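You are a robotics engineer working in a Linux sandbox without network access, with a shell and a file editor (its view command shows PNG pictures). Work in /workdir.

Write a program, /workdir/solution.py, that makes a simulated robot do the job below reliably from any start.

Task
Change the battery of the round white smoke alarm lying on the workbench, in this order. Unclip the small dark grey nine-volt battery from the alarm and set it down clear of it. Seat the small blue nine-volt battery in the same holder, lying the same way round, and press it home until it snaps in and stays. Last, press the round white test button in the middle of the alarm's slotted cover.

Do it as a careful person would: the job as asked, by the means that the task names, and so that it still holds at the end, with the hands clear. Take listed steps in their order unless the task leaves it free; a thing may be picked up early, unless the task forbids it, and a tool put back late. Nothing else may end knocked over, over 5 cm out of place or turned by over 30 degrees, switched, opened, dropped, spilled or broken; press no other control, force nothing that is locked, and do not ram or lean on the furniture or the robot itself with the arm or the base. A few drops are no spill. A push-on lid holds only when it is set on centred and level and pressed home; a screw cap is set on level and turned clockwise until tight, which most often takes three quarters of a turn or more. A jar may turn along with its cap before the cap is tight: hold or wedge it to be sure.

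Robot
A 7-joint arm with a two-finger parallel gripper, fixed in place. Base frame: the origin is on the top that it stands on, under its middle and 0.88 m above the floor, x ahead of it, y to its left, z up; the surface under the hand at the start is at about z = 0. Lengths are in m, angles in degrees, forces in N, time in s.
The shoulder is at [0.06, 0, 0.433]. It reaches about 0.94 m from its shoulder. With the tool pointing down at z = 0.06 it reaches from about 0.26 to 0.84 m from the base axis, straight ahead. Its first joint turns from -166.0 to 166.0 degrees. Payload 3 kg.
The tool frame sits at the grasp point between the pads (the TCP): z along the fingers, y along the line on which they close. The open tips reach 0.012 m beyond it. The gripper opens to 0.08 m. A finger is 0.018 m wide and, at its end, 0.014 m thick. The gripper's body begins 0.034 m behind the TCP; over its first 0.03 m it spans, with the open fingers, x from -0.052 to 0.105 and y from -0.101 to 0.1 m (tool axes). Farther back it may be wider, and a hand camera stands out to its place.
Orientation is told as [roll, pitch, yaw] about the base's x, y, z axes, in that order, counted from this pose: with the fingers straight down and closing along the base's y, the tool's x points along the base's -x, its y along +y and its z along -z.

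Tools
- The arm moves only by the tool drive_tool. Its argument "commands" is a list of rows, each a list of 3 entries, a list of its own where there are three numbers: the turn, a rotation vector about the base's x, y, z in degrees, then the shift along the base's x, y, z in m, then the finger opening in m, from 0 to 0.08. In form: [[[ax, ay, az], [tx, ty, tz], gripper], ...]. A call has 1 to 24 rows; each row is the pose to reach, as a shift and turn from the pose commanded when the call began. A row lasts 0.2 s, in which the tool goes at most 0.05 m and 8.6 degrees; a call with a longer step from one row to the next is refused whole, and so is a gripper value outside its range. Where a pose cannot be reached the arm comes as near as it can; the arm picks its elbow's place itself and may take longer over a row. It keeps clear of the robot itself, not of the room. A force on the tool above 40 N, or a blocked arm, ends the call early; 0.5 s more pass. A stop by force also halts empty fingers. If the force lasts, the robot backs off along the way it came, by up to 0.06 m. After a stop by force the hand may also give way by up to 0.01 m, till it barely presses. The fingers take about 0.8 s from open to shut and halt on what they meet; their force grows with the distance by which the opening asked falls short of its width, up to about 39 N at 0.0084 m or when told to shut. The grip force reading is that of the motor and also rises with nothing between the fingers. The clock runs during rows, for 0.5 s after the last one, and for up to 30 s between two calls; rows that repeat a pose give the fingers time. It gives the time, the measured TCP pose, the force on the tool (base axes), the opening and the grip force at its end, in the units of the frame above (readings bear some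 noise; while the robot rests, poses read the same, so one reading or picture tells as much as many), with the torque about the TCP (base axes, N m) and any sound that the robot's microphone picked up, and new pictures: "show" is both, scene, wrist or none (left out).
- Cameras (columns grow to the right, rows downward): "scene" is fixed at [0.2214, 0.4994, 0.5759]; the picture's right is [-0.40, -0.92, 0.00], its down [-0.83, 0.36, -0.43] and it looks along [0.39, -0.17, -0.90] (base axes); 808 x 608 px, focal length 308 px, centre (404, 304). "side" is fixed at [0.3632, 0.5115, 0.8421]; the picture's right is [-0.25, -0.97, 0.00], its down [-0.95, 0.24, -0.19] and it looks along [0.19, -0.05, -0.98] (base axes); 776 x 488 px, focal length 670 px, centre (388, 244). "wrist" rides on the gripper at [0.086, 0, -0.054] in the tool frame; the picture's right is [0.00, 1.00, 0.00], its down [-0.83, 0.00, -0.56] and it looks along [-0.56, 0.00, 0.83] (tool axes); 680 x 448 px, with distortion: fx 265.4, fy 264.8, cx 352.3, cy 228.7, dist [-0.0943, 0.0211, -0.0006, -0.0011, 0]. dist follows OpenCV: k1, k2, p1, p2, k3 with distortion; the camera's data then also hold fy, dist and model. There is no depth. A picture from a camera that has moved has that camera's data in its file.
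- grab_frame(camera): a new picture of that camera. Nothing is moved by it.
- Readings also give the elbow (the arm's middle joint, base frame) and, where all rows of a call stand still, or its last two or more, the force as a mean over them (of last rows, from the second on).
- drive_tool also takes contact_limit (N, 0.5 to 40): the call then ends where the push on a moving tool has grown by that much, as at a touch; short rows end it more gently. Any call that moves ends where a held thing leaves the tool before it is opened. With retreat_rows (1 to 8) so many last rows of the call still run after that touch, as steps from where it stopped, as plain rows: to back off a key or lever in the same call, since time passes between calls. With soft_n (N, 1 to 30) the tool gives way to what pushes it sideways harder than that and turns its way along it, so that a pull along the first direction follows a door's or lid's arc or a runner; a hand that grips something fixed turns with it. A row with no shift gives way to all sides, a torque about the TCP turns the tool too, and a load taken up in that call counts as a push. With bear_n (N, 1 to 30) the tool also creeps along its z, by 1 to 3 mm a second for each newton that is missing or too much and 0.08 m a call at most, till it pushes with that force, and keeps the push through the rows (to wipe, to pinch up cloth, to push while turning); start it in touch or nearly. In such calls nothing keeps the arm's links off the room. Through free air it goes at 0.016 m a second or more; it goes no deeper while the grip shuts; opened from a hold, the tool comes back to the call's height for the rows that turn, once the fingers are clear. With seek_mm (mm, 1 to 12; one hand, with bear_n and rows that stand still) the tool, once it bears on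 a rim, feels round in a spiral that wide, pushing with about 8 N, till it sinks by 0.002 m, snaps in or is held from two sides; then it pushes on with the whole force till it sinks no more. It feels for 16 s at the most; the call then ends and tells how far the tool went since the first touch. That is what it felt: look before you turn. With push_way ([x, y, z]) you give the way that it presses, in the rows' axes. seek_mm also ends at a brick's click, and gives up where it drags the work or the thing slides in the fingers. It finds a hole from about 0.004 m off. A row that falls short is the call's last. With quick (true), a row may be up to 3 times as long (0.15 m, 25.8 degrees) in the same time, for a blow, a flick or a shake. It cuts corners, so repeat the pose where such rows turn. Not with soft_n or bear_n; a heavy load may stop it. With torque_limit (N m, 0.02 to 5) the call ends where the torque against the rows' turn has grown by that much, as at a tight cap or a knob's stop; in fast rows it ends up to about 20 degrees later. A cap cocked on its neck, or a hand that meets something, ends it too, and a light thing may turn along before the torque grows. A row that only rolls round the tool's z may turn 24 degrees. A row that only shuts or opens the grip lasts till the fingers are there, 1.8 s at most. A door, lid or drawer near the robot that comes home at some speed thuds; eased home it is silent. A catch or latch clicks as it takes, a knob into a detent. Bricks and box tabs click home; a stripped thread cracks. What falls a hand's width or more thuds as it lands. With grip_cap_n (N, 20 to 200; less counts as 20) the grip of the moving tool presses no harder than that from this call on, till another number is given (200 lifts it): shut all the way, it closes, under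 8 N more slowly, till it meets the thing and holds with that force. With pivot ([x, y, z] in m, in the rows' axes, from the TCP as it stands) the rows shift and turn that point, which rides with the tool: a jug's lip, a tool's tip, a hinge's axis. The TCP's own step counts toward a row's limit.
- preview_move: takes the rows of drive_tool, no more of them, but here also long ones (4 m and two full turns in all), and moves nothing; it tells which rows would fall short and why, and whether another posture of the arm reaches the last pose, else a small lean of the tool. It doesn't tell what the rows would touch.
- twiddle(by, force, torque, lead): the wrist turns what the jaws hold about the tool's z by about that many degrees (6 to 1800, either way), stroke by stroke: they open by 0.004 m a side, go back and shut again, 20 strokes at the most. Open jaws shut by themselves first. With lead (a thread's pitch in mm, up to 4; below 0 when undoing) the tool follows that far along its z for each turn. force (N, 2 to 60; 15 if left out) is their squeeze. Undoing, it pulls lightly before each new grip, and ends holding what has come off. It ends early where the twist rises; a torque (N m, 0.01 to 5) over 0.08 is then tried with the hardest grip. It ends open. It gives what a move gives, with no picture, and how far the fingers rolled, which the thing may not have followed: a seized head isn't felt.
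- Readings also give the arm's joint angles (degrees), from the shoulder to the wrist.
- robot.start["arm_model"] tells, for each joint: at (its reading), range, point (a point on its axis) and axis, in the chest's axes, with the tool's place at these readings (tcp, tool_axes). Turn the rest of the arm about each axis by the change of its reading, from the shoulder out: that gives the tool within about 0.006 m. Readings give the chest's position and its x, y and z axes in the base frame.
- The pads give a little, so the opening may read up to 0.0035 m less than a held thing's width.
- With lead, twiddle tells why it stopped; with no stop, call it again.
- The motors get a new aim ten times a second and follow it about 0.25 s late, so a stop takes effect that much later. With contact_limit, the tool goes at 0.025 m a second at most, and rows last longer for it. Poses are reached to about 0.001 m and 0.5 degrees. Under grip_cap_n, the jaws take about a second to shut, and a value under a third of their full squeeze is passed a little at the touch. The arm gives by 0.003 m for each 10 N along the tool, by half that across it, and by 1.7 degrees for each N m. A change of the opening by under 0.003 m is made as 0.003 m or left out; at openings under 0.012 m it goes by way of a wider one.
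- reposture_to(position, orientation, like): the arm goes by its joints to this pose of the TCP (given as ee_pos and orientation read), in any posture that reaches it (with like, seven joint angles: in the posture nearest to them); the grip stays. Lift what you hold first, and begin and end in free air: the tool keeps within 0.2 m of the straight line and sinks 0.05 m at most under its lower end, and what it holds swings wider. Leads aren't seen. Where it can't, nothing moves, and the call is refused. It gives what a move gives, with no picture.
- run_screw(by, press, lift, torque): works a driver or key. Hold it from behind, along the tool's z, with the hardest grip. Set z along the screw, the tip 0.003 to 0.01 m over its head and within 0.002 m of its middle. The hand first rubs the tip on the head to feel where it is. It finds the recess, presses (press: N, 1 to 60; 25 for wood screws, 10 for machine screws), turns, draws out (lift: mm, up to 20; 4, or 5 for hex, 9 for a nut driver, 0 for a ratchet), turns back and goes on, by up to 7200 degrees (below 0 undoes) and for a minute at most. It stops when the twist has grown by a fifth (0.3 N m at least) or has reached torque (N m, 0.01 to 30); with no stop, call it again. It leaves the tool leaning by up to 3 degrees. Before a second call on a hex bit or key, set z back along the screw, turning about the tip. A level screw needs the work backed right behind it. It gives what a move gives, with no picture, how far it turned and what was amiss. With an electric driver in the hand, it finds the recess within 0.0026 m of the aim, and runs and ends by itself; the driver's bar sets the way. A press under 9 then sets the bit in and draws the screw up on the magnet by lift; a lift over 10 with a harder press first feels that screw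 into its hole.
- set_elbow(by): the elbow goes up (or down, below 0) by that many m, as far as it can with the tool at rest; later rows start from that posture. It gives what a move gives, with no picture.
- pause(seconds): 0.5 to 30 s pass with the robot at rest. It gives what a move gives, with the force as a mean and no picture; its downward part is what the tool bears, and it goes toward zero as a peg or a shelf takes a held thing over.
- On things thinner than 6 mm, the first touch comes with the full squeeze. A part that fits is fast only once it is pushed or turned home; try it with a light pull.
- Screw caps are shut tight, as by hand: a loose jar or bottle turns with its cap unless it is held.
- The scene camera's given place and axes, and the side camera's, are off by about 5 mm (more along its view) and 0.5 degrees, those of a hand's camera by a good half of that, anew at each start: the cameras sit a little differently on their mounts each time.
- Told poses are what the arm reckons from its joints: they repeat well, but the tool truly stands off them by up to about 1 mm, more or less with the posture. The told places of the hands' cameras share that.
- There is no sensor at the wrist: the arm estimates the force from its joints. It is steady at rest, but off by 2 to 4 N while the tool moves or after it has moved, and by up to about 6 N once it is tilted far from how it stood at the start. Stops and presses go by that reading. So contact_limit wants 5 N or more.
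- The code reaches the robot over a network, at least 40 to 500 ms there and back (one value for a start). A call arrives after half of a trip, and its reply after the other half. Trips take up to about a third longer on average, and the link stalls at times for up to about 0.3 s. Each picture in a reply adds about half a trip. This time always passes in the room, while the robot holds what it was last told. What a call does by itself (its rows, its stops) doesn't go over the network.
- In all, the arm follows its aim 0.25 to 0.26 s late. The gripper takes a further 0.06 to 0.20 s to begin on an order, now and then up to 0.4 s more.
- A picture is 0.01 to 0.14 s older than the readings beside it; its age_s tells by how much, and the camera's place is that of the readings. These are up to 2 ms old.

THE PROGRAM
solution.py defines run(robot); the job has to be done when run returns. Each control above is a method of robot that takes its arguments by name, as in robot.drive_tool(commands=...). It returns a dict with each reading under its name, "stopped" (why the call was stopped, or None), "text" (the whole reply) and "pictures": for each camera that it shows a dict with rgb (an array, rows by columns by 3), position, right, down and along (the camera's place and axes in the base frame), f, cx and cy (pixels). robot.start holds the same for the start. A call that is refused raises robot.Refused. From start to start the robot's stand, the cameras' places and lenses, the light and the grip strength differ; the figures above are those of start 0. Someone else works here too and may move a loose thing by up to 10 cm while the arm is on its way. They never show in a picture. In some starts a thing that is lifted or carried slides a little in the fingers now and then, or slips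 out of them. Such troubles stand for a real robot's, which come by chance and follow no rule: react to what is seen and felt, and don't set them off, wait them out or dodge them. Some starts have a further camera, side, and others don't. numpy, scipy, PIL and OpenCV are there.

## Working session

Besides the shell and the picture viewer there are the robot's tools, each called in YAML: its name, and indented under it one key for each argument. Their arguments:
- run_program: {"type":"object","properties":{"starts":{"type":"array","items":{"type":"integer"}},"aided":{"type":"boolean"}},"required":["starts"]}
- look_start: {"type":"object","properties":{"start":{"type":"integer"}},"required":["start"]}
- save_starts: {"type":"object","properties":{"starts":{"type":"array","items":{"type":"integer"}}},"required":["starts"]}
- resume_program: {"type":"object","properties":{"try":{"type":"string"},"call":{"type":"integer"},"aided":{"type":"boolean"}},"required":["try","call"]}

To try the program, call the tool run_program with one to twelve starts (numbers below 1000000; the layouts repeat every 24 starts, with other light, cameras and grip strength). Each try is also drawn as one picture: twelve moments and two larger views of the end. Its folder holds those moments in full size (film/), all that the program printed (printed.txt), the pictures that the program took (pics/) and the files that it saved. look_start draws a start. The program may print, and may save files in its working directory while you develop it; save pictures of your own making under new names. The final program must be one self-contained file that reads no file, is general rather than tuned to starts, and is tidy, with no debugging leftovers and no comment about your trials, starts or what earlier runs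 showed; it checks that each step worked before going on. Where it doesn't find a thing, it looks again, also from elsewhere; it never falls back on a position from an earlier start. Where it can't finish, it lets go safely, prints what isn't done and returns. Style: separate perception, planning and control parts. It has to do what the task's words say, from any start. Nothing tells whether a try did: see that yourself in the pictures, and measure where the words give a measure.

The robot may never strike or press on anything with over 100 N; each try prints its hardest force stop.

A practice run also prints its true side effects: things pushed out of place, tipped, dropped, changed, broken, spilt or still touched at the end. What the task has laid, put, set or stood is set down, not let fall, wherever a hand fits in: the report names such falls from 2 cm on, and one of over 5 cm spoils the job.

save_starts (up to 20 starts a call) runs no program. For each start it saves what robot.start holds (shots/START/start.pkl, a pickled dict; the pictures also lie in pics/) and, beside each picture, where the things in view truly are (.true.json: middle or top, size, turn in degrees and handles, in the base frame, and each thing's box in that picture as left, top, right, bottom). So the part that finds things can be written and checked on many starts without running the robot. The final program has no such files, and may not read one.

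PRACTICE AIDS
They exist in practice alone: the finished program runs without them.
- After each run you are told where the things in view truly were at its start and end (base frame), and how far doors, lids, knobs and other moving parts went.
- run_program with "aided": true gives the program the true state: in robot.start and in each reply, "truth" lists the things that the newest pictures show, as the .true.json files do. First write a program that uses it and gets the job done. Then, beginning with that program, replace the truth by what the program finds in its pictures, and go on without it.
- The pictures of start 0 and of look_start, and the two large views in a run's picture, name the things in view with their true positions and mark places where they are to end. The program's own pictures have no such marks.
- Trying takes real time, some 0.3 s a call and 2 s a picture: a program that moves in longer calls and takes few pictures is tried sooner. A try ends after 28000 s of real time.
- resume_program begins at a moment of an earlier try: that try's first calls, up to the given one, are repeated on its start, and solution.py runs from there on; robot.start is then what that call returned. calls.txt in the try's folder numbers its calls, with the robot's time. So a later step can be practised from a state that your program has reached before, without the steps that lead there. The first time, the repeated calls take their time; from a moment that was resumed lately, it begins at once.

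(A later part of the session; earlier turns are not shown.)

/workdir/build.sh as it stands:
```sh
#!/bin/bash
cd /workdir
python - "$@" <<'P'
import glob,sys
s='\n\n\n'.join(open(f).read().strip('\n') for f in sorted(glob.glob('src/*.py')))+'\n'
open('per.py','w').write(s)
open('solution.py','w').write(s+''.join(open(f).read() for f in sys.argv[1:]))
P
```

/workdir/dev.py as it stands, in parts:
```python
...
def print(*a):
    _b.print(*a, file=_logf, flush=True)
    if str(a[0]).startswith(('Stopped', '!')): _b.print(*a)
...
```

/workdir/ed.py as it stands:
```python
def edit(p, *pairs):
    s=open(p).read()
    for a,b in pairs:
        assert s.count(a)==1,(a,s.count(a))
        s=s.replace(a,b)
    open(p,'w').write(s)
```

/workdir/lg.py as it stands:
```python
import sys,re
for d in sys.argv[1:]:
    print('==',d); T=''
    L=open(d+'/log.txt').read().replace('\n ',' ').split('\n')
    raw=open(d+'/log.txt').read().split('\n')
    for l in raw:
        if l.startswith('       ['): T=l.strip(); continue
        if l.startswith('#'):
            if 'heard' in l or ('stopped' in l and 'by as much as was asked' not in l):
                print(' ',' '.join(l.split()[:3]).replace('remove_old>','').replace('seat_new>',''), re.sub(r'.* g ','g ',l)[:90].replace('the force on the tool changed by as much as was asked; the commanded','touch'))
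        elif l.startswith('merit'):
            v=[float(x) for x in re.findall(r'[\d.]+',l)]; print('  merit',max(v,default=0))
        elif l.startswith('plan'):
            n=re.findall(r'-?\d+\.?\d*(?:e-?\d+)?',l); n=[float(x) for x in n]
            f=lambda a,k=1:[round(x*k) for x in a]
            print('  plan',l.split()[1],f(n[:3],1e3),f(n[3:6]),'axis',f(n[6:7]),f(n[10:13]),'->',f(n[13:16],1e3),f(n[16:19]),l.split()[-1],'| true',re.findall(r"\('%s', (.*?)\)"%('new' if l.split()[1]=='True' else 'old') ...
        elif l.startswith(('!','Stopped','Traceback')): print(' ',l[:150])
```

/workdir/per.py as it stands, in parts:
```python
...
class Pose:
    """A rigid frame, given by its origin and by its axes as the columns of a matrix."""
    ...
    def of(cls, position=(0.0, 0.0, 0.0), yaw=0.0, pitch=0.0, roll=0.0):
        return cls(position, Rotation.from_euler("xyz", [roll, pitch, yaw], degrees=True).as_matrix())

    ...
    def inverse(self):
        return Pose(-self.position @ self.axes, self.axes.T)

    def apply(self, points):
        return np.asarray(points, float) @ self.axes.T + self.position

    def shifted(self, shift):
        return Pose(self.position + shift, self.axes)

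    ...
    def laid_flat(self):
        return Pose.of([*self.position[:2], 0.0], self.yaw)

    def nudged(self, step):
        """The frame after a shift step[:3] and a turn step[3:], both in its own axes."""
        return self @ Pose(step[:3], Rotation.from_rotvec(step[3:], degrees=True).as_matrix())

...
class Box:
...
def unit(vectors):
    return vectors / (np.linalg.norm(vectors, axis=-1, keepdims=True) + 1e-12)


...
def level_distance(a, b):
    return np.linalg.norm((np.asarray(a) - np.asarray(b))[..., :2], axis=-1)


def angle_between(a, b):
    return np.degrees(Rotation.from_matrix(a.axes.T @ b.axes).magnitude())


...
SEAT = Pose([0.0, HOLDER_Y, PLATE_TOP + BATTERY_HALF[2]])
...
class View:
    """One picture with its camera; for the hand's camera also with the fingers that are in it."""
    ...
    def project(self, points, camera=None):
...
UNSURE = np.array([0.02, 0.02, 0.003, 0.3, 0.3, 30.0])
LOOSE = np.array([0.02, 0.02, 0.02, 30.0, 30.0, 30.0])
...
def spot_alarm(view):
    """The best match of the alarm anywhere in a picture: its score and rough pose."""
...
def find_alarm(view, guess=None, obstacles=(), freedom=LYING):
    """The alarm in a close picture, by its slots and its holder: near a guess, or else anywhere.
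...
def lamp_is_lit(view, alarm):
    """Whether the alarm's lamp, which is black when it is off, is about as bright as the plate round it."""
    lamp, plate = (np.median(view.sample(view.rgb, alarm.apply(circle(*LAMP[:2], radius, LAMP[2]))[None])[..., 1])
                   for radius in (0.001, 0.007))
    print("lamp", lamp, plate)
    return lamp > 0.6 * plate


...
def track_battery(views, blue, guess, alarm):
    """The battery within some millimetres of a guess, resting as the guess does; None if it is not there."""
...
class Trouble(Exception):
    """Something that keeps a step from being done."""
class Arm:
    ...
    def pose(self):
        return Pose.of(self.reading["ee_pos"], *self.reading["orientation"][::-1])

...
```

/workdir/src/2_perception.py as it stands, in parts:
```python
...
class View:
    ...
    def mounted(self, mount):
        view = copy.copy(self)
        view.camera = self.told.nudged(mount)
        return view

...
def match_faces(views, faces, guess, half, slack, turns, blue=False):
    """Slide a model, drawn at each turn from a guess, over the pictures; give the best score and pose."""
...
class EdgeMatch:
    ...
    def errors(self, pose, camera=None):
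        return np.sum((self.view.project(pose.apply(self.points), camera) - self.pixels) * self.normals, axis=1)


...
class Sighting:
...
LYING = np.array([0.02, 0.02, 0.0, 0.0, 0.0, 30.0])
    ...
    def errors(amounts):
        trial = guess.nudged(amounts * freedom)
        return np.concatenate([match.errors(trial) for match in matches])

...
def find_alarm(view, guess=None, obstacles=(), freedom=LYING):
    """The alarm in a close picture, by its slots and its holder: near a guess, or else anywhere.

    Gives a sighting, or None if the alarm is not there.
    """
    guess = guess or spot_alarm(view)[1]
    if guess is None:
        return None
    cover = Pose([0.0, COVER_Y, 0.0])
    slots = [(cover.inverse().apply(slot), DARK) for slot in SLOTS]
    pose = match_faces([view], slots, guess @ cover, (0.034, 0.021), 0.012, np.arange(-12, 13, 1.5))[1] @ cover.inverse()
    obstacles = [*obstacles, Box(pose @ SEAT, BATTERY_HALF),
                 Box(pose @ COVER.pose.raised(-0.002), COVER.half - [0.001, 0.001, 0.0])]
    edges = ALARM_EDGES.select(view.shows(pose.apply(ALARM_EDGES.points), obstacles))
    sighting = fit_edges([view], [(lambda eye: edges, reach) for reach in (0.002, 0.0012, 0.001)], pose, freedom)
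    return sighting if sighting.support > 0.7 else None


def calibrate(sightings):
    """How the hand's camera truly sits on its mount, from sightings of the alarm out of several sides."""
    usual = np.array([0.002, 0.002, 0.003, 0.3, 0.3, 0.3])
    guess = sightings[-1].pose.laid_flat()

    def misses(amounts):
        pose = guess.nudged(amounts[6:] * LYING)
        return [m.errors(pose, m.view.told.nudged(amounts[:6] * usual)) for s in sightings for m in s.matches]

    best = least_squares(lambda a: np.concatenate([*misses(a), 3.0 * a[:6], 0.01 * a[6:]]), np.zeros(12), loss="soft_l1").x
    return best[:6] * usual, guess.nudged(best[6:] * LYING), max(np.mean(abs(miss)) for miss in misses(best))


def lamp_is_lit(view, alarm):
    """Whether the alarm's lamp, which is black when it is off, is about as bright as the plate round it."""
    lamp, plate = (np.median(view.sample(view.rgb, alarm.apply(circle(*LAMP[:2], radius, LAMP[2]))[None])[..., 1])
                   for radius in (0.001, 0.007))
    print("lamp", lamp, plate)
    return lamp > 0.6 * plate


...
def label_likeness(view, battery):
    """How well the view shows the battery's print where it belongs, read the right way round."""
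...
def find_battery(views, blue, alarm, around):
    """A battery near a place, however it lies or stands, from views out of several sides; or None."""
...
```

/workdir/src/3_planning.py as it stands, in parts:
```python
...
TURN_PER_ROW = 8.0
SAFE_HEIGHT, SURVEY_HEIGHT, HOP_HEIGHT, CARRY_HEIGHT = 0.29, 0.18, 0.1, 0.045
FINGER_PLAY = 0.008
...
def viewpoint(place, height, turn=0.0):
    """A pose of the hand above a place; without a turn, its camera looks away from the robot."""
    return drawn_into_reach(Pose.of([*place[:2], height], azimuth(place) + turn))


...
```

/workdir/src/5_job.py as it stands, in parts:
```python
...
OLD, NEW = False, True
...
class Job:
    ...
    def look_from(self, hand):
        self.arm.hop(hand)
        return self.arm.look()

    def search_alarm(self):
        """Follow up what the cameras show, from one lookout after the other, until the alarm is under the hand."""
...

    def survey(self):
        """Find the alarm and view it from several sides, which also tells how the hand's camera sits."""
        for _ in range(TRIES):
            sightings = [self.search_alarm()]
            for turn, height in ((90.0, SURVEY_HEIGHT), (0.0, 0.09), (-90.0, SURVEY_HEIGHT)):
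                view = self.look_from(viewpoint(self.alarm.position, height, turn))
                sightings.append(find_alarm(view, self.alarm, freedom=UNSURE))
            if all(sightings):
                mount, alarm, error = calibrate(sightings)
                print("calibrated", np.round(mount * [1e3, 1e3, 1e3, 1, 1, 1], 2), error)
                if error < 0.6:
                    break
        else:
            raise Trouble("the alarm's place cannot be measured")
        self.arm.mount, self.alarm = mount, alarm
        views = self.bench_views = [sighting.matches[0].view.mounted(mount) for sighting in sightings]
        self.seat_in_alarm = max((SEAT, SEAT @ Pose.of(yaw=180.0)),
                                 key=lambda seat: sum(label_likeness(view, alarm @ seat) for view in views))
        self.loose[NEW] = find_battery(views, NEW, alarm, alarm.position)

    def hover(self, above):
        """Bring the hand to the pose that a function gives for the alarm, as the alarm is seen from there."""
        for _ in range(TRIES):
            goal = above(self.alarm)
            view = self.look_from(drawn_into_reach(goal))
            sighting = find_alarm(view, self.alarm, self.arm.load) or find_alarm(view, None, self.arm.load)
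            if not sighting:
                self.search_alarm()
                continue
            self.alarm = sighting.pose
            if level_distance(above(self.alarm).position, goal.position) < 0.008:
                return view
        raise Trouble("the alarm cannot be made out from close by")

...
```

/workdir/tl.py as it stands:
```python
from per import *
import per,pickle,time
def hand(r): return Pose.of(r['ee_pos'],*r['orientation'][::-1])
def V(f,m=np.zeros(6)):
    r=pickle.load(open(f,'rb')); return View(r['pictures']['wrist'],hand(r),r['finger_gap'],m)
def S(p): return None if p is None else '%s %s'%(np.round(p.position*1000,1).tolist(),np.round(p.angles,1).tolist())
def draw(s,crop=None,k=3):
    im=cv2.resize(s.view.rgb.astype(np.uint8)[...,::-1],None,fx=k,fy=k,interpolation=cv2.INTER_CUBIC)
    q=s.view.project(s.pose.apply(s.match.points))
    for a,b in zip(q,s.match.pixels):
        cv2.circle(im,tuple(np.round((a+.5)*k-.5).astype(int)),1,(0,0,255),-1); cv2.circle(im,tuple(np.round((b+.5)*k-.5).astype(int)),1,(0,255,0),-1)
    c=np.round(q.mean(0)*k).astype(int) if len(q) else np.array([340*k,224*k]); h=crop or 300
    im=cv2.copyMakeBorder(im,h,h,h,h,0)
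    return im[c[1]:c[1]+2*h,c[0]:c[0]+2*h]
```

run_program:
  starts: [11,12,16,17,18,19,20,21,22,23]
  aided: true

```text
start 11: the program ran to its end; ended at 138 s after 92 calls; force stops 0; side effects: none; picture: runs/019_start11/film.png
truly, at the start (base frame, m): smoke alarm middle [0.502, 0.544, 0.017], turned -135.0 degrees; smoke alarm test key middle [0.484, 0.563, 0.036], slid to -0.0 (shut 0.0, open 0.002); hanging cleat middle [0.417, 0.177, 0.019], turned -132.0 degrees; old nine volt battery middle [0.521, 0.526, 0.031], turned -135.0 degrees; cordless drill chuck middle [0.484, -0.015, 0.19], turned to 0.0 degrees (shut 0.0, open 360.0); cup hinge middle [0.593, 0.148, 0.01], turned -105.0 degrees; cordless drill direction switch middle [0.55, -0.039, 0.226], slid to -0.0 (shut 0.0, open 0.013); cordless drill trigger middle [0.524, -0.033, 0.145], slid to -0.0 (shut 0.0, open 0.008); battery pack middle [0.752, 0.342, 0.031], turned -135.0 degrees; cordless drill middle [0.564, -0.052, 0.141], turned 155.0 degrees
truly, at the end (base frame, m): smoke alarm middle [0.498, 0.544, 0.017], turned -136.0 degrees; smoke alarm test key middle [0.48, 0.563, 0.036], slid to -0.0 (shut 0.0, open 0.002); new nine volt battery middle [0.517, 0.526, 0.031], turned -135.0 degrees; old nine volt battery middle [0.394, 0.44, 0.009], turned -135.0 degrees; battery pack middle [0.752, 0.342, 0.031], turned -135.0 degrees; outlet tester middle [0.799, 0.615, 0.011], turned -135.0 degrees; safety goggles middle [0.714, 0.785, 0.037], turned -115.0 degrees; hanging cleat middle [0.417, 0.177, 0.019], turned -132.0 degrees
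truly, parts that move: smoke alarm test key slides from 0 (shut) to 2 (open) mm: -0 at the start, -0 to 2 on the way, -0 at the end; cordless drill chuck turns from 0 (shut) to 360 (open) degrees: 0 at the start, 0 to 0 on the way, 0 at the end; cordless drill direction switch slides from 0 (shut) to 13 (open) mm: -0 at the start, -0 to -0 on the way, -0 at the end; cordless drill trigger slides from 0 (shut) to 8 (open) mm: -0 at the start, -0 to -0 on the way, -0 at the end

start 12: the program ran to its end; ended at 131 s after 91 calls; force stops 0; side effects: none; picture: runs/019_start12/film.png
truly, at the start (base frame, m): smoke alarm middle [0.467, 0.509, 0.017], turned -135.0 degrees; smoke alarm test key middle [0.448, 0.527, 0.036], slid to -0.0 (shut 0.0, open 0.002); cordless drill chuck middle [0.449, -0.05, 0.19], turned to 0.0 degrees (shut 0.0, open 360.0); hanging cleat middle [0.382, 0.141, 0.019], turned -132.0 degrees; cup hinge middle [0.558, 0.113, 0.01], turned -105.0 degrees; cordless drill trigger middle [0.489, -0.069, 0.145], slid to -0.0 (shut 0.0, open 0.008); cordless drill middle [0.529, -0.087, 0.141], turned 155.0 degrees; battery pack middle [0.518, -0.082, 0.031], turned 155.0 degrees; battery pack middle [0.717, 0.307, 0.031], turned -135.0 degrees; old nine volt battery middle [0.485, 0.491, 0.031], turned -135.0 degrees; cup hinge middle [0.724, -0.024, 0.01], turned -35.0 degrees
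truly, at the end (base frame, m): smoke alarm middle [0.465, 0.508, 0.017], turned -136.0 degrees; smoke alarm test key middle [0.447, 0.527, 0.036], slid to -0.0 (shut 0.0, open 0.002); new nine volt battery middle [0.484, 0.49, 0.031], turned -135.0 degrees; old nine volt battery middle [0.36, 0.406, 0.009], turned -136.0 degrees; battery pack middle [0.717, 0.307, 0.031], turned -135.0 degrees; outlet tester middle [0.764, 0.58, 0.011], turned -135.0 degrees; safety goggles middle [0.679, 0.75, 0.037], turned -115.0 degrees; hanging cleat middle [0.382, 0.141, 0.019], turned -132.0 degrees; cup hinge middle [0.558, 0.113, 0.01], turned -105.0 degrees
truly, parts that move: smoke alarm test key slides from 0 (shut) to 2 (open) mm: -0 at the start, -0 to 2 on the way, -0 at the end; cordless drill chuck turns from 0 (shut) to 360 (open) degrees: 0 at the start, 0 to 0 on the way, 0 at the end; cordless drill trigger slides from 0 (shut) to 8 (open) mm: -0 at the start, -0 to -0 on the way, -0 at the end

start 16: the program ran to its end; ended at 151 s after 93 calls; force stops 0; side effects: none; picture: runs/019_start16/film.png
truly, at the start (base frame, m): smoke alarm middle [0.467, 0.509, 0.017], turned -135.0 degrees; smoke alarm test key middle [0.448, 0.527, 0.036], slid to -0.0 (shut 0.0, open 0.002); old nine volt battery middle [0.485, 0.491, 0.031], turned -135.0 degrees; hanging cleat middle [0.382, 0.141, 0.019], turned -132.0 degrees
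truly, at the end (base frame, m): smoke alarm middle [0.464, 0.507, 0.017], turned -135.0 degrees; smoke alarm test key middle [0.445, 0.526, 0.036], slid to -0.0 (shut 0.0, open 0.002); new nine volt battery middle [0.482, 0.489, 0.031], turned -135.0 degrees; old nine volt battery middle [0.357, 0.405, 0.009], turned -136.0 degrees; battery pack middle [0.717, 0.307, 0.031], turned -135.0 degrees; outlet tester middle [0.764, 0.58, 0.011], turned -135.0 degrees; safety goggles middle [0.679, 0.75, 0.037], turned -115.0 degrees; hanging cleat middle [0.382, 0.141, 0.019], turned -132.0 degrees; cup hinge middle [0.558, 0.113, 0.01], turned -105.0 degrees
truly, parts that move: smoke alarm test key slides from 0 (shut) to 2 (open) mm: -0 at the start, -0 to 2 on the way, -0 at the end

start 17: the program ran to its end; ended at 137 s after 91 calls; force stops 0; side effects: none; picture: runs/019_start17/film.png
truly, at the start (base frame, m): smoke alarm middle [0.467, 0.509, 0.017], turned -135.0 degrees; smoke alarm test key middle [0.448, 0.527, 0.036], slid to -0.0 (shut 0.0, open 0.002); cordless drill direction switch middle [0.515, -0.074, 0.226], slid to -0.0 (shut 0.0, open 0.013); cordless drill chuck middle [0.449, -0.05, 0.19], turned to 0.0 degrees (shut 0.0, open 360.0); cordless drill middle [0.529, -0.087, 0.141], turned 155.0 degrees; cordless drill trigger middle [0.489, -0.069, 0.145], slid to -0.0 (shut 0.0, open 0.008); battery pack middle [0.518, -0.082, 0.031], turned 155.0 degrees; cup hinge middle [0.558, 0.113, 0.01], turned -105.0 degrees; cup hinge middle [0.724, -0.024, 0.01], turned -35.0 degrees; hanging cleat middle [0.382, 0.141, 0.019], turned -132.0 degrees; battery charger plug middle [0.868, -0.034, 0.195], turned -135.0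 degrees; battery pack middle [0.717, 0.307, 0.031], turned -135.0 degrees; battery charger cord middle [0.884, 0.019, 0.053]; spanner middle [0.689, -0.173, 0.589], turned 123.0 degrees
truly, at the end (base frame, m): smoke alarm middle [0.465, 0.508, 0.017], turned -136.0 degrees; smoke alarm test key middle [0.447, 0.527, 0.036], slid to -0.0 (shut 0.0, open 0.002); new nine volt battery middle [0.483, 0.49, 0.031], turned -135.0 degrees; old nine volt battery middle [0.361, 0.404, 0.009], turned -135.0 degrees; battery pack middle [0.717, 0.307, 0.031], turned -135.0 degrees; outlet tester middle [0.764, 0.58, 0.011], turned -135.0 degrees; safety goggles middle [0.679, 0.75, 0.037], turned -115.0 degrees; hanging cleat middle [0.382, 0.141, 0.019], turned -132.0 degrees; cup hinge middle [0.558, 0.113, 0.01], turned -105.0 degrees
truly, parts that move: smoke alarm test key slides from 0 (shut) to 2 (open) mm: -0 at the start, -0 to 2 on the way, -0 at the end; cordless drill direction switch slides from 0 (shut) to 13 (open) mm: -0 at the start, -0 to -0 on the way, -0 at the end; cordless drill chuck turns from 0 (shut) to 360 (open) degrees: 0 at the start, 0 to 0 on the way, 0 at the end; cordless drill trigger slides from 0 (shut) to 8 (open) mm: -0 at the start, -0 to -0 on the way, -0 at the end

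start 18: the program ran to its end; ended at 174 s after 111 calls; force stops 0; side effects: none; picture: runs/019_start18/film.png
truly, at the start (base frame, m): smoke alarm middle [0.467, 0.509, 0.017], turned -135.0 degrees; smoke alarm test key middle [0.448, 0.527, 0.036], slid to -0.0 (shut 0.0, open 0.002); cordless drill direction switch middle [0.515, -0.074, 0.226], slid to -0.0 (shut 0.0, open 0.013); cordless drill chuck middle [0.449, -0.05, 0.19], turned to 0.0 degrees (shut 0.0, open 360.0); cordless drill trigger middle [0.489, -0.069, 0.145], slid to -0.0 (shut 0.0, open 0.008); cordless drill middle [0.529, -0.087, 0.141], turned 155.0 degrees; battery pack middle [0.518, -0.082, 0.031], turned 155.0 degrees; cup hinge middle [0.558, 0.113, 0.01], turned -105.0 degrees; hanging cleat middle [0.382, 0.141, 0.019], turned -132.0 degrees; cup hinge middle [0.724, -0.024, 0.01], turned -35.0 degrees; battery charger plug middle [0.868, -0.034, 0.195], turned -135.0 degrees; battery pack middle [0.717, 0.307, 0.031], turned -135.0 degrees
truly, at the end (base frame, m): smoke alarm middle [0.465, 0.508, 0.017], turned -135.0 degrees; smoke alarm test key middle [0.447, 0.526, 0.036], slid to -0.0 (shut 0.0, open 0.002); new nine volt battery middle [0.484, 0.49, 0.031], turned -135.0 degrees; old nine volt battery middle [0.362, 0.404, 0.009], turned -133.0 degrees; battery pack middle [0.717, 0.307, 0.031], turned -135.0 degrees; outlet tester middle [0.764, 0.58, 0.011], turned -135.0 degrees; safety goggles middle [0.679, 0.75, 0.037], turned -115.0 degrees; hanging cleat middle [0.382, 0.141, 0.019], turned -132.0 degrees; cup hinge middle [0.558, 0.113, 0.01], turned -105.0 degrees
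truly, parts that move: smoke alarm test key slides from 0 (shut) to 2 (open) mm: -0 at the start, -0 to 2 on the way, -0 at the end; cordless drill direction switch slides from 0 (shut) to 13 (open) mm: -0 at the start, -0 to -0 on the way, -0 at the end; cordless drill chuck turns from 0 (shut) to 360 (open) degrees: 0 at the start, 0 to 0 on the way, 0 at the end; cordless drill trigger slides from 0 (shut) to 8 (open) mm: -0 at the start, -0 to -0 on the way, -0 at the end

start 19: the program ran to its end; ended at 144 s after 91 calls; force stops 0; side effects: none; picture: runs/019_start19/film.png
truly, at the start (base frame, m): smoke alarm middle [0.467, 0.509, 0.017], turned -135.0 degrees; smoke alarm test key middle [0.448, 0.527, 0.036], slid to -0.0 (shut 0.0, open 0.002); old nine volt battery middle [0.485, 0.491, 0.031], turned -135.0 degrees; hanging cleat middle [0.382, 0.141, 0.019], turned -132.0 degrees; cup hinge middle [0.558, 0.113, 0.01], turned -105.0 degrees; cordless drill chuck middle [0.449, -0.05, 0.19], turned to 0.0 degrees (shut 0.0, open 360.0); battery pack middle [0.717, 0.307, 0.031], turned -135.0 degrees; cordless drill direction switch middle [0.515, -0.074, 0.226], slid to -0.0 (shut 0.0, open 0.013); cordless drill trigger middle [0.489, -0.069, 0.145], slid to -0.0 (shut 0.0, open 0.008); cordless drill middle [0.529, -0.087, 0.141], turned 155.0 degrees; new nine volt battery middle [0.524, 0.622, 0.009], turned 135.0 degrees
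truly, at the end (base frame, m): smoke alarm middle [0.466, 0.508, 0.017], turned -136.0 degrees; smoke alarm test key middle [0.448, 0.527, 0.036], slid to -0.0 (shut 0.0, open 0.002); new nine volt battery middle [0.484, 0.49, 0.031], turned -135.0 degrees; old nine volt battery middle [0.36, 0.406, 0.009], turned -135.0 degrees; battery pack middle [0.717, 0.307, 0.031], turned -135.0 degrees; outlet tester middle [0.764, 0.58, 0.011], turned -135.0 degrees; safety goggles middle [0.679, 0.75, 0.037], turned -115.0 degrees; hanging cleat middle [0.382, 0.141, 0.019], turned -132.0 degrees; cup hinge middle [0.558, 0.113, 0.01], turned -105.0 degrees
truly, parts that move: smoke alarm test key slides from 0 (shut) to 2 (open) mm: -0 at the start, -0 to 2 on the way, -0 at the end; cordless drill chuck turns from 0 (shut) to 360 (open) degrees: 0 at the start, 0 to 0 on the way, 0 at the end; cordless drill direction switch slides from 0 (shut) to 13 (open) mm: -0 at the start, -0 to -0 on the way, -0 at the end; cordless drill trigger slides from 0 (shut) to 8 (open) mm: -0 at the start, -0 to -0 on the way, -0 at the end

start 20: the program ran to its end; ended at 168 s after 80 calls; force stops 0; side effects: none; picture: runs/019_start20/film.png
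truly, at the start (base frame, m): smoke alarm middle [0.467, 0.509, 0.017], turned -135.0 degrees; smoke alarm test key middle [0.448, 0.528, 0.036], slid to -0.0 (shut 0.0, open 0.002); cup hinge middle [0.558, 0.113, 0.01], turned -105.0 degrees; hanging cleat middle [0.382, 0.141, 0.019], turned -132.0 degrees; cordless drill chuck middle [0.449, -0.05, 0.19], turned to 0.0 degrees (shut 0.0, open 360.0); cordless drill trigger middle [0.489, -0.069, 0.145], slid to -0.0 (shut 0.0, open 0.008); cordless drill middle [0.529, -0.087, 0.141], turned 155.0 degrees; battery pack middle [0.717, 0.307, 0.031], turned -135.0 degrees; old nine volt battery middle [0.485, 0.491, 0.031], turned -135.0 degrees; battery pack middle [0.518, -0.082, 0.031], turned 155.0 degrees; cup hinge middle [0.724, -0.024, 0.01], turned -35.0 degrees; battery charger plug middle [0.868, -0.034, 0.195], turned -135.0 degrees
truly, at the end (base frame, m): smoke alarm middle [0.467, 0.509, 0.017], turned -135.0 degrees; smoke alarm test key middle [0.448, 0.528, 0.036], slid to -0.0 (shut 0.0, open 0.002); old nine volt battery middle [0.485, 0.491, 0.031], turned -135.0 degrees; new nine volt battery middle [0.524, 0.622, 0.009], turned 135.0 degrees; safety goggles middle [0.679, 0.75, 0.037], turned -115.0 degrees; outlet tester middle [0.764, 0.58, 0.011], turned -135.0 degrees; battery pack middle [0.717, 0.307, 0.031], turned -135.0 degrees; hanging cleat middle [0.382, 0.141, 0.019], turned -132.0 degrees; cup hinge middle [0.558, 0.113, 0.01], turned -105.0 degrees
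truly, parts that move: smoke alarm test key slides from 0 (shut) to 2 (open) mm: -0 at the start, -0 to -0 on the way, -0 at the end; cordless drill chuck turns from 0 (shut) to 360 (open) degrees: 0 at the start, 0 to 0 on the way, 0 at the end; cordless drill trigger slides from 0 (shut) to 8 (open) mm: -0 at the start, -0 to -0 on the way, -0 at the end
Stopped because the alarm's place cannot be measured. Not done: finding the alarm, taking the old battery out, seating the new battery, pressing the test button.

start 21: the program ran to its end; ended at 153 s after 91 calls; force stops 0; side effects: none; picture: runs/019_start21/film.png
truly, at the start (base frame, m): smoke alarm middle [0.467, 0.509, 0.017], turned -135.0 degrees; smoke alarm test key middle [0.448, 0.527, 0.036], slid to -0.0 (shut 0.0, open 0.002); old nine volt battery middle [0.485, 0.491, 0.031], turned -135.0 degrees; hanging cleat middle [0.382, 0.141, 0.019], turned -132.0 degrees
truly, at the end (base frame, m): smoke alarm middle [0.467, 0.508, 0.017], turned -136.0 degrees; smoke alarm test key middle [0.449, 0.527, 0.036], slid to -0.0 (shut 0.0, open 0.002); new nine volt battery middle [0.486, 0.49, 0.031], turned -135.0 degrees; old nine volt battery middle [0.361, 0.405, 0.009], turned -135.0 degrees; battery pack middle [0.717, 0.307, 0.031], turned -135.0 degrees; outlet tester middle [0.764, 0.58, 0.011], turned -135.0 degrees; safety goggles middle [0.679, 0.75, 0.037], turned -115.0 degrees; hanging cleat middle [0.382, 0.141, 0.019], turned -132.0 degrees; cup hinge middle [0.558, 0.113, 0.01], turned -105.0 degrees
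truly, parts that move: smoke alarm test key slides from 0 (shut) to 2 (open) mm: -0 at the start, -0 to 2 on the way, -0 at the end

start 22: the program ran to its end; ended at 155 s after 91 calls; force stops 0; side effects: none; picture: runs/019_start22/film.png
truly, at the start (base frame, m): smoke alarm middle [0.467, 0.509, 0.017], turned -135.0 degrees; smoke alarm test key middle [0.448, 0.527, 0.036], slid to -0.0 (shut 0.0, open 0.002); hanging cleat middle [0.382, 0.141, 0.019], turned -132.0 degrees; old nine volt battery middle [0.485, 0.491, 0.031], turned -135.0 degrees; cup hinge middle [0.558, 0.113, 0.01], turned -105.0 degrees; cordless drill chuck middle [0.449, -0.05, 0.19], turned to 0.0 degrees (shut 0.0, open 360.0); battery pack middle [0.717, 0.307, 0.031], turned -135.0 degrees; cordless drill middle [0.529, -0.087, 0.141], turned 155.0 degrees; new nine volt battery middle [0.524, 0.622, 0.009], turned 135.0 degrees; battery pack middle [0.518, -0.082, 0.031], turned 155.0 degrees
truly, at the end (base frame, m): smoke alarm middle [0.465, 0.507, 0.017], turned -136.0 degrees; smoke alarm test key middle [0.446, 0.526, 0.036], slid to -0.0 (shut 0.0, open 0.002); new nine volt battery middle [0.483, 0.489, 0.031], turned -136.0 degrees; old nine volt battery middle [0.358, 0.404, 0.009], turned -136.0 degrees; battery pack middle [0.717, 0.307, 0.031], turned -135.0 degrees; outlet tester middle [0.764, 0.58, 0.011], turned -135.0 degrees; safety goggles middle [0.679, 0.75, 0.037], turned -115.0 degrees; hanging cleat middle [0.382, 0.141, 0.019], turned -132.0 degrees; cup hinge middle [0.558, 0.113, 0.01], turned -105.0 degrees
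truly, parts that move: smoke alarm test key slides from 0 (shut) to 2 (open) mm: -0 at the start, -0 to 2 on the way, -0 at the end; cordless drill chuck turns from 0 (shut) to 360 (open) degrees: 0 at the start, 0 to 0 on the way, 0 at the end

start 23: the program ran to its end; ended at 135 s after 91 calls; force stops 0; side effects: none; picture: runs/019_start23/film.png
truly, at the start (base frame, m): smoke alarm middle [0.467, 0.509, 0.017], turned -135.0 degrees; smoke alarm test key middle [0.448, 0.527, 0.036], slid to -0.0 (shut 0.0, open 0.002)
truly, at the end (base frame, m): smoke alarm middle [0.464, 0.507, 0.017], turned -136.0 degrees; smoke alarm test key middle [0.446, 0.526, 0.036], slid to -0.0 (shut 0.0, open 0.002); new nine volt battery middle [0.483, 0.489, 0.031], turned -135.0 degrees; old nine volt battery middle [0.36, 0.402, 0.009], turned -136.0 degrees; battery pack middle [0.717, 0.307, 0.031], turned -135.0 degrees; outlet tester middle [0.764, 0.58, 0.011], turned -135.0 degrees; safety goggles middle [0.679, 0.75, 0.037], turned -115.0 degrees; hanging cleat middle [0.382, 0.141, 0.019], turned -132.0 degrees; cup hinge middle [0.558, 0.113, 0.01], turned -105.0 degrees
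truly, parts that move: smoke alarm test key slides from 0 (shut) to 2 (open) mm: -0 at the start, -0 to 2 on the way, -0 at the end
```

```bash
cd /workdir && grep -h "^lamp" runs/019_start*/log.txt | tr '\n' ';'; echo; grep -E "^lead|^calib" runs/019_start20/log.txt; python lg.py runs/019_start18; cat > t16.py <<'E'
from tl import *
import re,glob,sys
d='runs/019_start20'
L=open(d+'/log.txt').read().split('\n')
fs=[d+'/r%03d.pkl'%int(l.split()[0][1:]) for l in L if 'survey' in l and 'look_from>look' in l]
_f=per.fit_edges
def f(*a,**k):
    s=_f(*a,**k); print('   support %.2f'%s.support,S(s.pose),[ (len(m.points),m.sought) for m in s.matches]); return s
per.fit_edges=f
ims=[]
alarm=None
for i,fn in enumerate(fs[:8]):
    v=V(fn); print(fn,S(v.hand))
    s=find_alarm(v,None if i%4==0 else alarm,freedom=UNSURE)
    if i%4==0: alarm=s.pose.laid_flat()
    if i<4:
        c=v.project(alarm.position).astype(int); im=cv2.copyMakeBorder(v.rgb.astype(np.uint8)[...,::-1],200,200,200,200,0)
        h=75 if i!=2 else 130
        ims.append(cv2.resize(im[c[1]+200-h-10:c[1]+200+h-10,c[0]+200-h:c[0]+200+h],(390,390),interpolation=cv2.INTER_CUBIC))
cv2.imwrite('v/a.png',np.hstack(ims))
E
python t16.py
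```

```text
lamp 254.85352 239.49707;lamp 254.98096 233.83789;lamp 254.75635 254.98535;lamp 225.84961 217.40625;lamp 245.53125 235.32861;lamp 249.73145 219.20361;lamp 243.5127 232.24805;lamp 252.58594 236.90186;lamp 252.27344 239.6748;
lead 0.6757022
calibrated [ 0.85  0.66 -7.72  0.03 -0.06 -0.08] 1.3878200822609148
lead 0.6673975
calibrated [ 0.34  0.61 -7.62  0.03  0.07  0.03] 1.4027930010917544
lead 0.6454905
calibrated [ 0.33  0.98 -7.54  0.12  0.1   0.05] 1.4147476446918787
lead 0.66562605
calibrated [ 0.17  0.68 -7.6   0.04  0.14  0.05] 1.3868563061828438
lead 0.61419904
calibrated [ 0.51  0.49 -7.59  0.    0.08  0.02] 1.4318213918037959
== runs/019_start18
  merit 0.91
  #28 43.0 unclip g 0.0443  {'heard': 'pop'}
  #32 47.5 set_down>carry>move g 0.0 stopped in row 5: the held thing left the tool; the commanded pose is now the measur
  merit 0.73
  plan False [448, 464, 32] [0, 0, -133] axis [0] [0, 0, -43] -> [360, 406, 14] [0, 0, -43] False) | true ['[0.449, 0.463, 0.031], -133.0, 0']
  plan True [523, 623, 8] [0, 0, 135] axis [0] [0, 10, -135] -> [486, 491, 39] [0, 10, -45] True) | true ['[0.524, 0.622, 0.009], 135.0, 0']
  #90 146.8 press g 0.0  {'heard': 'snap'}
  #102 162.4 test_alarm>press g 0.0  {'heard': 'click'}
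  #105 166.2 test_alarm>press>move g 0.0  {'heard': 'click'}
runs/019_start20/r008.pkl [467.4, 510.2, 180.5] [-0.0, 0.2, 51.8]
   support 1.00 [470.4, 513.3, -7.8] [0.1, -0.0, -134.7] [(158, 158)]
runs/019_start20/r010.pkl [470.6, 513.8, 180.2] [-0.1, -0.1, 141.0]
   support 1.00 [464.3, 513.7, -7.7] [-0.0, 0.0, -134.9] [(158, 158)]
runs/019_start20/r013.pkl [470.7, 512.6, 90.7] [0.1, -0.2, 51.4]
   support 0.83 [473.0, 515.4, -4.6] [-0.2, 6.7, -135.8] [(133, 158)]
runs/019_start20/r016.pkl [470.3, 513.9, 179.7] [0.2, 0.2, -38.5]
   support 1.00 [470.5, 507.3, -8.0] [0.0, -0.0, -134.8] [(168, 168)]
runs/019_start20/r024.pkl [467.2, 511.1, 179.6] [-0.1, 0.2, 51.5]
   support 1.00 [470.4, 513.3, -7.5] [0.1, -0.0, -134.8] [(158, 158)]
runs/019_start20/r026.pkl [470.2, 512.7, 179.7] [-0.1, -0.0, 141.3]
   support 1.00 [464.5, 513.8, -7.7] [-0.0, 0.0, -134.9] [(158, 158)]
runs/019_start20/r029.pkl [469.9, 513.0, 89.6] [0.1, -0.0, 51.4]
   support 0.84 [472.9, 515.8, -4.8] [-0.2, 6.7, -135.8] [(133, 158)]
runs/019_start20/r032.pkl [470.6, 513.8, 179.7] [-0.1, 0.1, -38.5]
   support 1.00 [470.5, 507.2, -8.0] [0.0, -0.0, -134.9] [(168, 168)]
```

View /workdir/v/a.png

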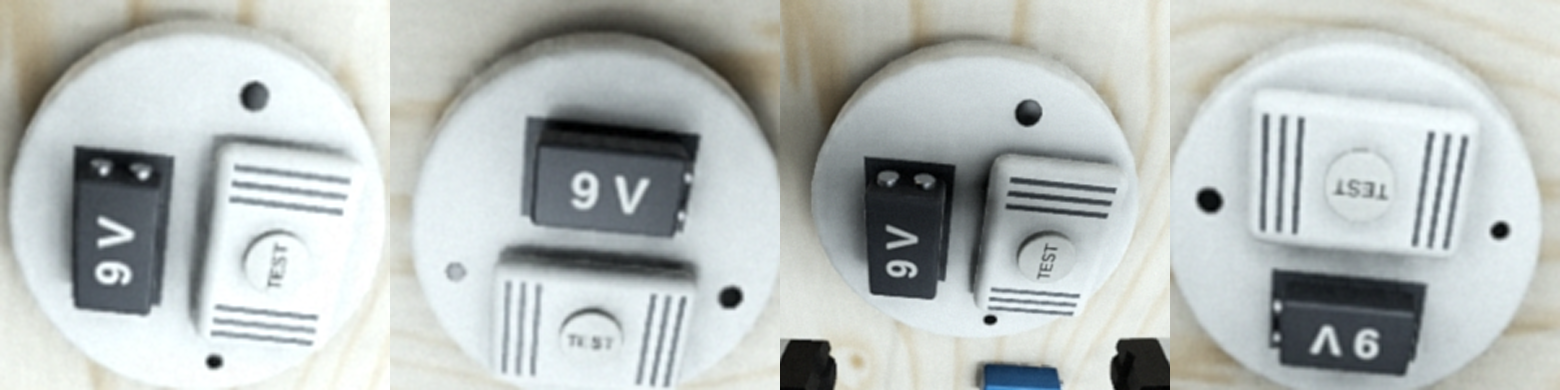

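```bash
cd /workdir && python - <<'P'
from ed import edit
s=open('src/5_job.py').read()
a=s[s.index("    def survey(self):"):s.index("    def hover(self")]
b='''    def view_alarm(self, offset):
        """Find the alarm and view it from several sides, which also tells how the hand's camera sits.

        Gives the views, or None if they do not agree.
        """
        sightings = [self.search_alarm()]
        for turn, height in ((90.0, SURVEY_HEIGHT), (0.0, CLOSE_HEIGHT), (-90.0, SURVEY_HEIGHT)):
            view = self.look_from(viewpoint(self.alarm.position, height, turn + offset))
            sightings.append(find_alarm(view, self.alarm, freedom=UNSURE))
            calibration = sightings[-1] and calibrate(sightings)
            if not calibration:
                return None
            self.arm.mount, self.alarm = calibration
        print("calibrated", np.round(self.arm.mount * [1e3, 1e3, 1e3, 1, 1, 1], 2))
        return [sighting.matches[0].view.mounted(self.arm.mount) for sighting in sightings]

    def survey(self):
        """Measure where the alarm lies, which way round its battery is, and where the new one lies."""
        views = next(filter(None, map(self.view_alarm, (0.0, 15.0, -15.0, 30.0, -30.0))), None)
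        if not views:
            raise Trouble("the alarm's place cannot be measured")
        self.bench_views = views
        self.seat_in_alarm = max((SEAT, SEAT @ Pose.of(yaw=180.0)),
                                 key=lambda seat: sum(label_likeness(view, self.alarm @ seat) for view in views))
        self.loose[NEW] = find_battery(views, NEW, self.alarm, self.alarm.position)

'''
edit('src/5_job.py',(a,b))
edit('src/3_planning.py',("SAFE_HEIGHT, SURVEY_HEIGHT, HOP_HEIGHT, CARRY_HEIGHT = 0.29, 0.18, 0.1, 0.045","SAFE_HEIGHT, SURVEY_HEIGHT, HOP_HEIGHT, CLOSE_HEIGHT, CARRY_HEIGHT = 0.29, 0.18, 0.1, 0.09, 0.045"))
s=open('src/2_perception.py').read()
a=s[s.index("def calibrate(sightings):"):s.index("def lamp_is_lit")]
b='''def calibrate(sightings):
    """How the hand's camera truly sits on its mount, and the alarm's pose; None if the sightings disagree."""
    usual = np.array([0.003, 0.003, 0.005, 0.3, 0.3, 0.3])
    guess = sightings[-1].pose.laid_flat()

    def misses(amounts):
        pose = guess.nudged(amounts[6:] * LYING)
        return [m.errors(pose, m.view.told.nudged(amounts[:6] * usual)) for s in sightings for m in s.matches]

    best = least_squares(lambda a: np.concatenate([*misses(a), 3.0 * a[:6], 0.01 * a[6:]]),
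                         np.zeros(12), loss="soft_l1").x
    print("error", max(np.mean(abs(miss)) for miss in misses(best)))
    if max(np.mean(abs(miss)) for miss in misses(best)) > 0.6:
        return None
    return best[:6] * usual, guess.nudged(best[6:] * LYING)


'''
edit('src/2_perception.py',(a,b),
("""    pose = match_faces([view], slots, guess @ cover, (0.034, 0.021), 0.012, np.arange(-12, 13, 1.5))[1] @ cover.inverse()
""","""    depths = (0.0, -0.01, 0.01) if freedom[2] else (0.0,)
    guesses = [(guess @ cover).shifted(depth * unit(guess.position - view.eye)) for depth in depths]
    found = [match_faces([view], slots, start, (0.034, 0.021), 0.012, np.arange(-12, 13, 1.5)) for start in guesses]
    pose = max(found, key=first)[1] @ cover.inverse()
"""))
P
./build.sh dev.py
cat > t17.py <<'E'
from tl import *
import re,glob,sys
from multiprocessing import Pool
per.print=lambda *a:None
def one(a):
    d,seed=a
    rng=np.random.default_rng(seed)
    L=open(d+'/log.txt').read().split('\n')
    fs=[d+'/r%03d.pkl'%int(l.split()[0][1:]) for l in L if 'survey' in l and 'look_from>look' in l][:4]
    e=rng.uniform(-1,1,6)*[.006,.006,.012,.7,.7,.7]*(seed%4>0)
    if 'start20' in d: e[2]=-abs(e[2])
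    mount=np.zeros(6); ss=[]; alarm=None
    for fn in fs:
        v=V(fn); v.told=v.told.nudged(e); v=v.mounted(mount)
        s=find_alarm(v,alarm,freedom=UNSURE)
        if not s: return d,np.round(e*[1e3,1e3,1e3,1,1,1],1),'NOT FOUND',len(ss)
        ss.append(s)
        if len(ss)==1: alarm=s.pose.laid_flat(); continue
        c=calibrate(ss)
        if not c: return d,np.round(e*[1e3,1e3,1e3,1,1,1],1),'DISAGREE',len(ss)
        mount,alarm=c
    return d,np.round(e*[1e3,1e3,1e3,1,1,1],1),'ok',S(alarm),np.round((mount+e)*[1e3,1e3,1e3,1,1,1],1)
jobs=[(d,4*i+k) for i,d in enumerate(sorted(glob.glob('runs/019_*')+glob.glob('runs/017_*'))) for k in range(4)]
R=Pool(8).map(one,jobs)
for r in R:
    if r[2]!='ok' or 'start20' in r[0] or 'start8' in r[0]: print(*r)
print(sum(r[2]=='ok' for r in R),len(R))
E
nproc; time OMP_NUM_THREADS=1 python t17.py
```

```text
2
runs/017_start8 [ 0. -0. -0. -0.  0. -0.] ok [467.1, 509.3, 0.0] [0.0, -0.0, -135.1] [ 1.7  0.6 -3.9 -0.   0.1  0. ]
runs/017_start8 [ 4.1 -4.1  1.4 -0.2 -0.4 -0.2] ok [467.1, 509.3, 0.0] [0.0, -0.0, -135.0] [ 1.7  0.5 -3.9 -0.1  0.1 -0. ]
runs/017_start8 [-1.2  2.6 -5.3 -0.6  0.7  0.1] ok [467.1, 509.3, 0.0] [0.0, -0.0, -134.9] [ 1.1  0.5 -4.  -0.1  0.3 -0.1]
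runs/017_start8 [-1.   5.1 -5.4 -0.6 -0.3  0.3] ok [467.1, 509.3, 0.0] [0.0, -0.0, -135.5] [ 2.2  0.5 -4.  -0.1 -0.1  0.3]
runs/017_start9 [-1.6 -3.6 -9.9  0.2 -0.1  0.7] NOT FOUND 1
runs/019_start12 [-3.2 -0.9 -9.8  0.1  0.4  0.5] NOT FOUND 1
runs/019_start20 [-0.  0. -0.  0.  0.  0.] ok [467.4, 510.4, 0.0] [0.0, -0.0, -134.8] [ 0.7  0.9 -8.8  0.  -0.  -0. ]
runs/019_start20 [-1.6  1.1 -2.6  0.2  0.2 -0.7] ok [467.4, 510.4, 0.0] [0.0, -0.0, -134.1] [-0.2  1.1 -8.7  0.1  0.3 -0.6]
runs/019_start20 [ 3.4  4.  -1.1  0.7 -0.4  0.2] ok [467.3, 510.5, 0.0] [0.0, -0.0, -135.2] [ 1.5  1.  -8.6  0.1 -0.3  0.3]
runs/019_start20 [ 5.3 -2.3 -5.9 -0.4  0.4 -0.4] ok [467.4, 510.4, 0.0] [0.0, -0.0, -134.3] [-0.   0.8 -8.8 -0.   0.2 -0.4]
runs/019_start21 [ -3.3   0.2 -10.1   0.1  -0.6  -0.1] NOT FOUND 1
61 64
real	0m54.557s
user	1m27.744s
sys	0m3.277s
```

```bash
cd /workdir && python - <<'P'
from ed import edit
edit('src/5_job.py',("sightings.append(find_alarm(view, self.alarm, freedom=UNSURE))","sightings.append(find_alarm(view, self.alarm, freedom=UNSURE) or find_alarm(view, freedom=UNSURE))"))
edit('t17.py',("s=find_alarm(v,alarm,freedom=UNSURE)","s=find_alarm(v,alarm,freedom=UNSURE) or find_alarm(v,freedom=UNSURE)"),("[.006,.006,.012,.7,.7,.7]","[.007,.007,.014,.7,.7,.7]"),("for k in range(4)]","for k in (1,2,3,101,102,103)]"),("Pool(8)","Pool(2)"),(" or 'start20' in r[0] or 'start8' in r[0]",""))
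P
./build.sh dev.py; time OMP_NUM_THREADS=1 python t17.py
```

```text
runs/019_start21 [ -3.9   0.3 -11.8   0.1  -0.6  -0.1] DISAGREE 4
95 96
real	1m20.150s
user	2m12.879s
sys	0m3.312s
```

```bash
cd /workdir && cat > t18.py <<'E'
from tl import *
import re,glob,sys
from multiprocessing import Pool
per.print=lambda *a:None
def one(a):
    d,seed=a
    rng=np.random.default_rng(seed)
    blur,noise,gain,cast=rng.uniform(0.3,1.0),rng.uniform(0,6),np.exp(rng.uniform(-.5,.2)),np.exp(rng.uniform(-.08,.08,3))
    tag='%s blur %.1f noise %.0f gain %.2f cast %s'%(d[5:],blur,noise,gain,np.round(cast,2))
    def W(n,m=np.zeros(6)):
        r=pickle.load(open(d+'/r%03d.pkl'%n,'rb')); (name,p),=r['pictures'].items(); p=dict(p)
        p['rgb']=np.clip(cv2.GaussianBlur(p['rgb'].astype(np.float32),(0,0),blur)*gain*cast+rng.normal(0,noise,p['rgb'].shape),0,255)
        v=View(p,hand(r),r['finger_gap'],m) if name=='wrist' else View(p); v.T={t['name']:t for t in r['truth']}; return v
    L=[l for l in open(d+'/log.txt').read().split('\n') if l.startswith('#')]
    N=lambda *ks:[int(l.split()[0][1:]) for l in L if all(k in l.split()[2]+'$' for k in ks)]
    bad=[]
    close=[W(n) for n in N('survey','look_from>look')[:4]]
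    A=close[2].T['smoke alarm']['centre']; B=close[0].T['new nine volt battery']['centre']
    leads=sorted((spot_alarm(W(n)) for n in N('look_around')),key=first,reverse=True)
    if leads[0][0]<0.3 or level_distance(leads[0][1].position,A)>0.04: bad.append('lead %s'%[(round(float(s),2),p and round(level_distance(p.position,A),2)) for s,p in leads])
    s,p=spot_alarm(W(N('search_alarm>look$')[0]))
    if s<0.35 or level_distance(p.position,A)>0.03: bad.append('over %.2f'%s)
    mount=np.zeros(6); ss=[]; alarm=None
    for v in close:
        v=v.mounted(mount)
        s=find_alarm(v,alarm,freedom=UNSURE) or find_alarm(v,freedom=UNSURE)
        if not s: return tag,bad+['NOT FOUND %d'%len(ss)]
        ss.append(s)
        if len(ss)==1: alarm=s.pose.laid_flat(); continue
        c=calibrate(ss)
        if not c: return tag,bad+['DISAGREE %d'%len(ss)]
        mount,alarm=c
    views=[v.mounted(mount) for v in close]
    lk=[sum(label_likeness(v,alarm@s) for v in views) for s in (SEAT,SEAT@Pose.of(yaw=180.))]
    if lk[0]<lk[1]+0.3: bad.append('label %s'%lk)
    b=find_battery(views,True,alarm,alarm.position)
    if not b or level_distance(b.position,B)>0.004 or angle_between(b,Pose.of(yaw=135))>4: return tag,bad+['blue %s'%S(b)]
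    v=W(N('seat_new>take>look_from>look')[0],mount); t=track_battery([v],True,b,alarm)
    if not t or level_distance(t.position,B)>0.003 or angle_between(t,Pose.of(yaw=135))>4: bad.append('track %s'%S(t))
    for n in N('hover>look_from>look')+N('lifts_free>look'):
        v=W(n,mount); who=[l for l in L if l.startswith('#%d '%n)][0].split()[2]
        gap=float([l for l in L if l.startswith('#%d '%n)][0].split(' g ')[1].split()[0])
        load=[Box(v.hand@Pose([0,0,-0.009]),np.array([0.017,gap/2,0.014]))] if gap<0.05 else []
        s=find_alarm(v,alarm,load,LOOSE if 'lifts' in who else LYING)
        if not s: bad.append('alarm '+who); continue
        if 'lifts' in who and abs(s.pose.apply(SEAT.position)[2]-SEAT.position[2])>0.002: bad.append('lift %s'%S(s.pose))
        if 'lies_on' in who:
            t=track_battery([v],True,s.pose@SEAT,s.pose)
            if not t or level_distance(t.position,(s.pose@SEAT).position)>0.002 or angle_between(t,s.pose@SEAT)>4: bad.append('seat %s'%(t and S((s.pose@SEAT).inverse()@t)))
    v=W(N('test_alarm','look$')[-1],mount); s=find_alarm(v,alarm)
    if s and not lamp_is_lit(v,s.pose): bad.append('lamp')
    v=W(N('set_down>look')[-1],mount); o=v.T['old nine volt battery']; t=track_battery([v],False,Pose.of([*o['centre'][:2],0.0085],o['yaw']+2).shifted([.002,.002,0]),alarm)
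    if not t: bad.append('old')
    return tag,bad
ds=[d for d in sorted(glob.glob('runs/019_*')) if 'start20' not in d]
R=Pool(2).map(one,[(d,10*i+k) for i,d in enumerate(ds) for k in range(5)])
for r in R:
    if r[1]: print(*r)
print(sum(not r[1] for r in R),len(R))
E
time OMP_NUM_THREADS=1 python t18.py
```

```text
019_start18 blur 0.8 noise 4 gain 1.17 cast [0.93 1.03 1.07] ['lead [(0.57, np.float64(0.34)), (0.55, np.float64(0.01)), (0.48, np.float64(0.0))]']
019_start23 blur 0.6 noise 1 gain 1.15 cast [1.02 0.99 1.  ] ['lead [(0.51, np.float64(0.05)), (0.44, np.float64(0.0)), (0.35, np.float64(1.28))]']
43 45
real	2m32.194s
user	4m9.619s
sys	0m6.991s
```

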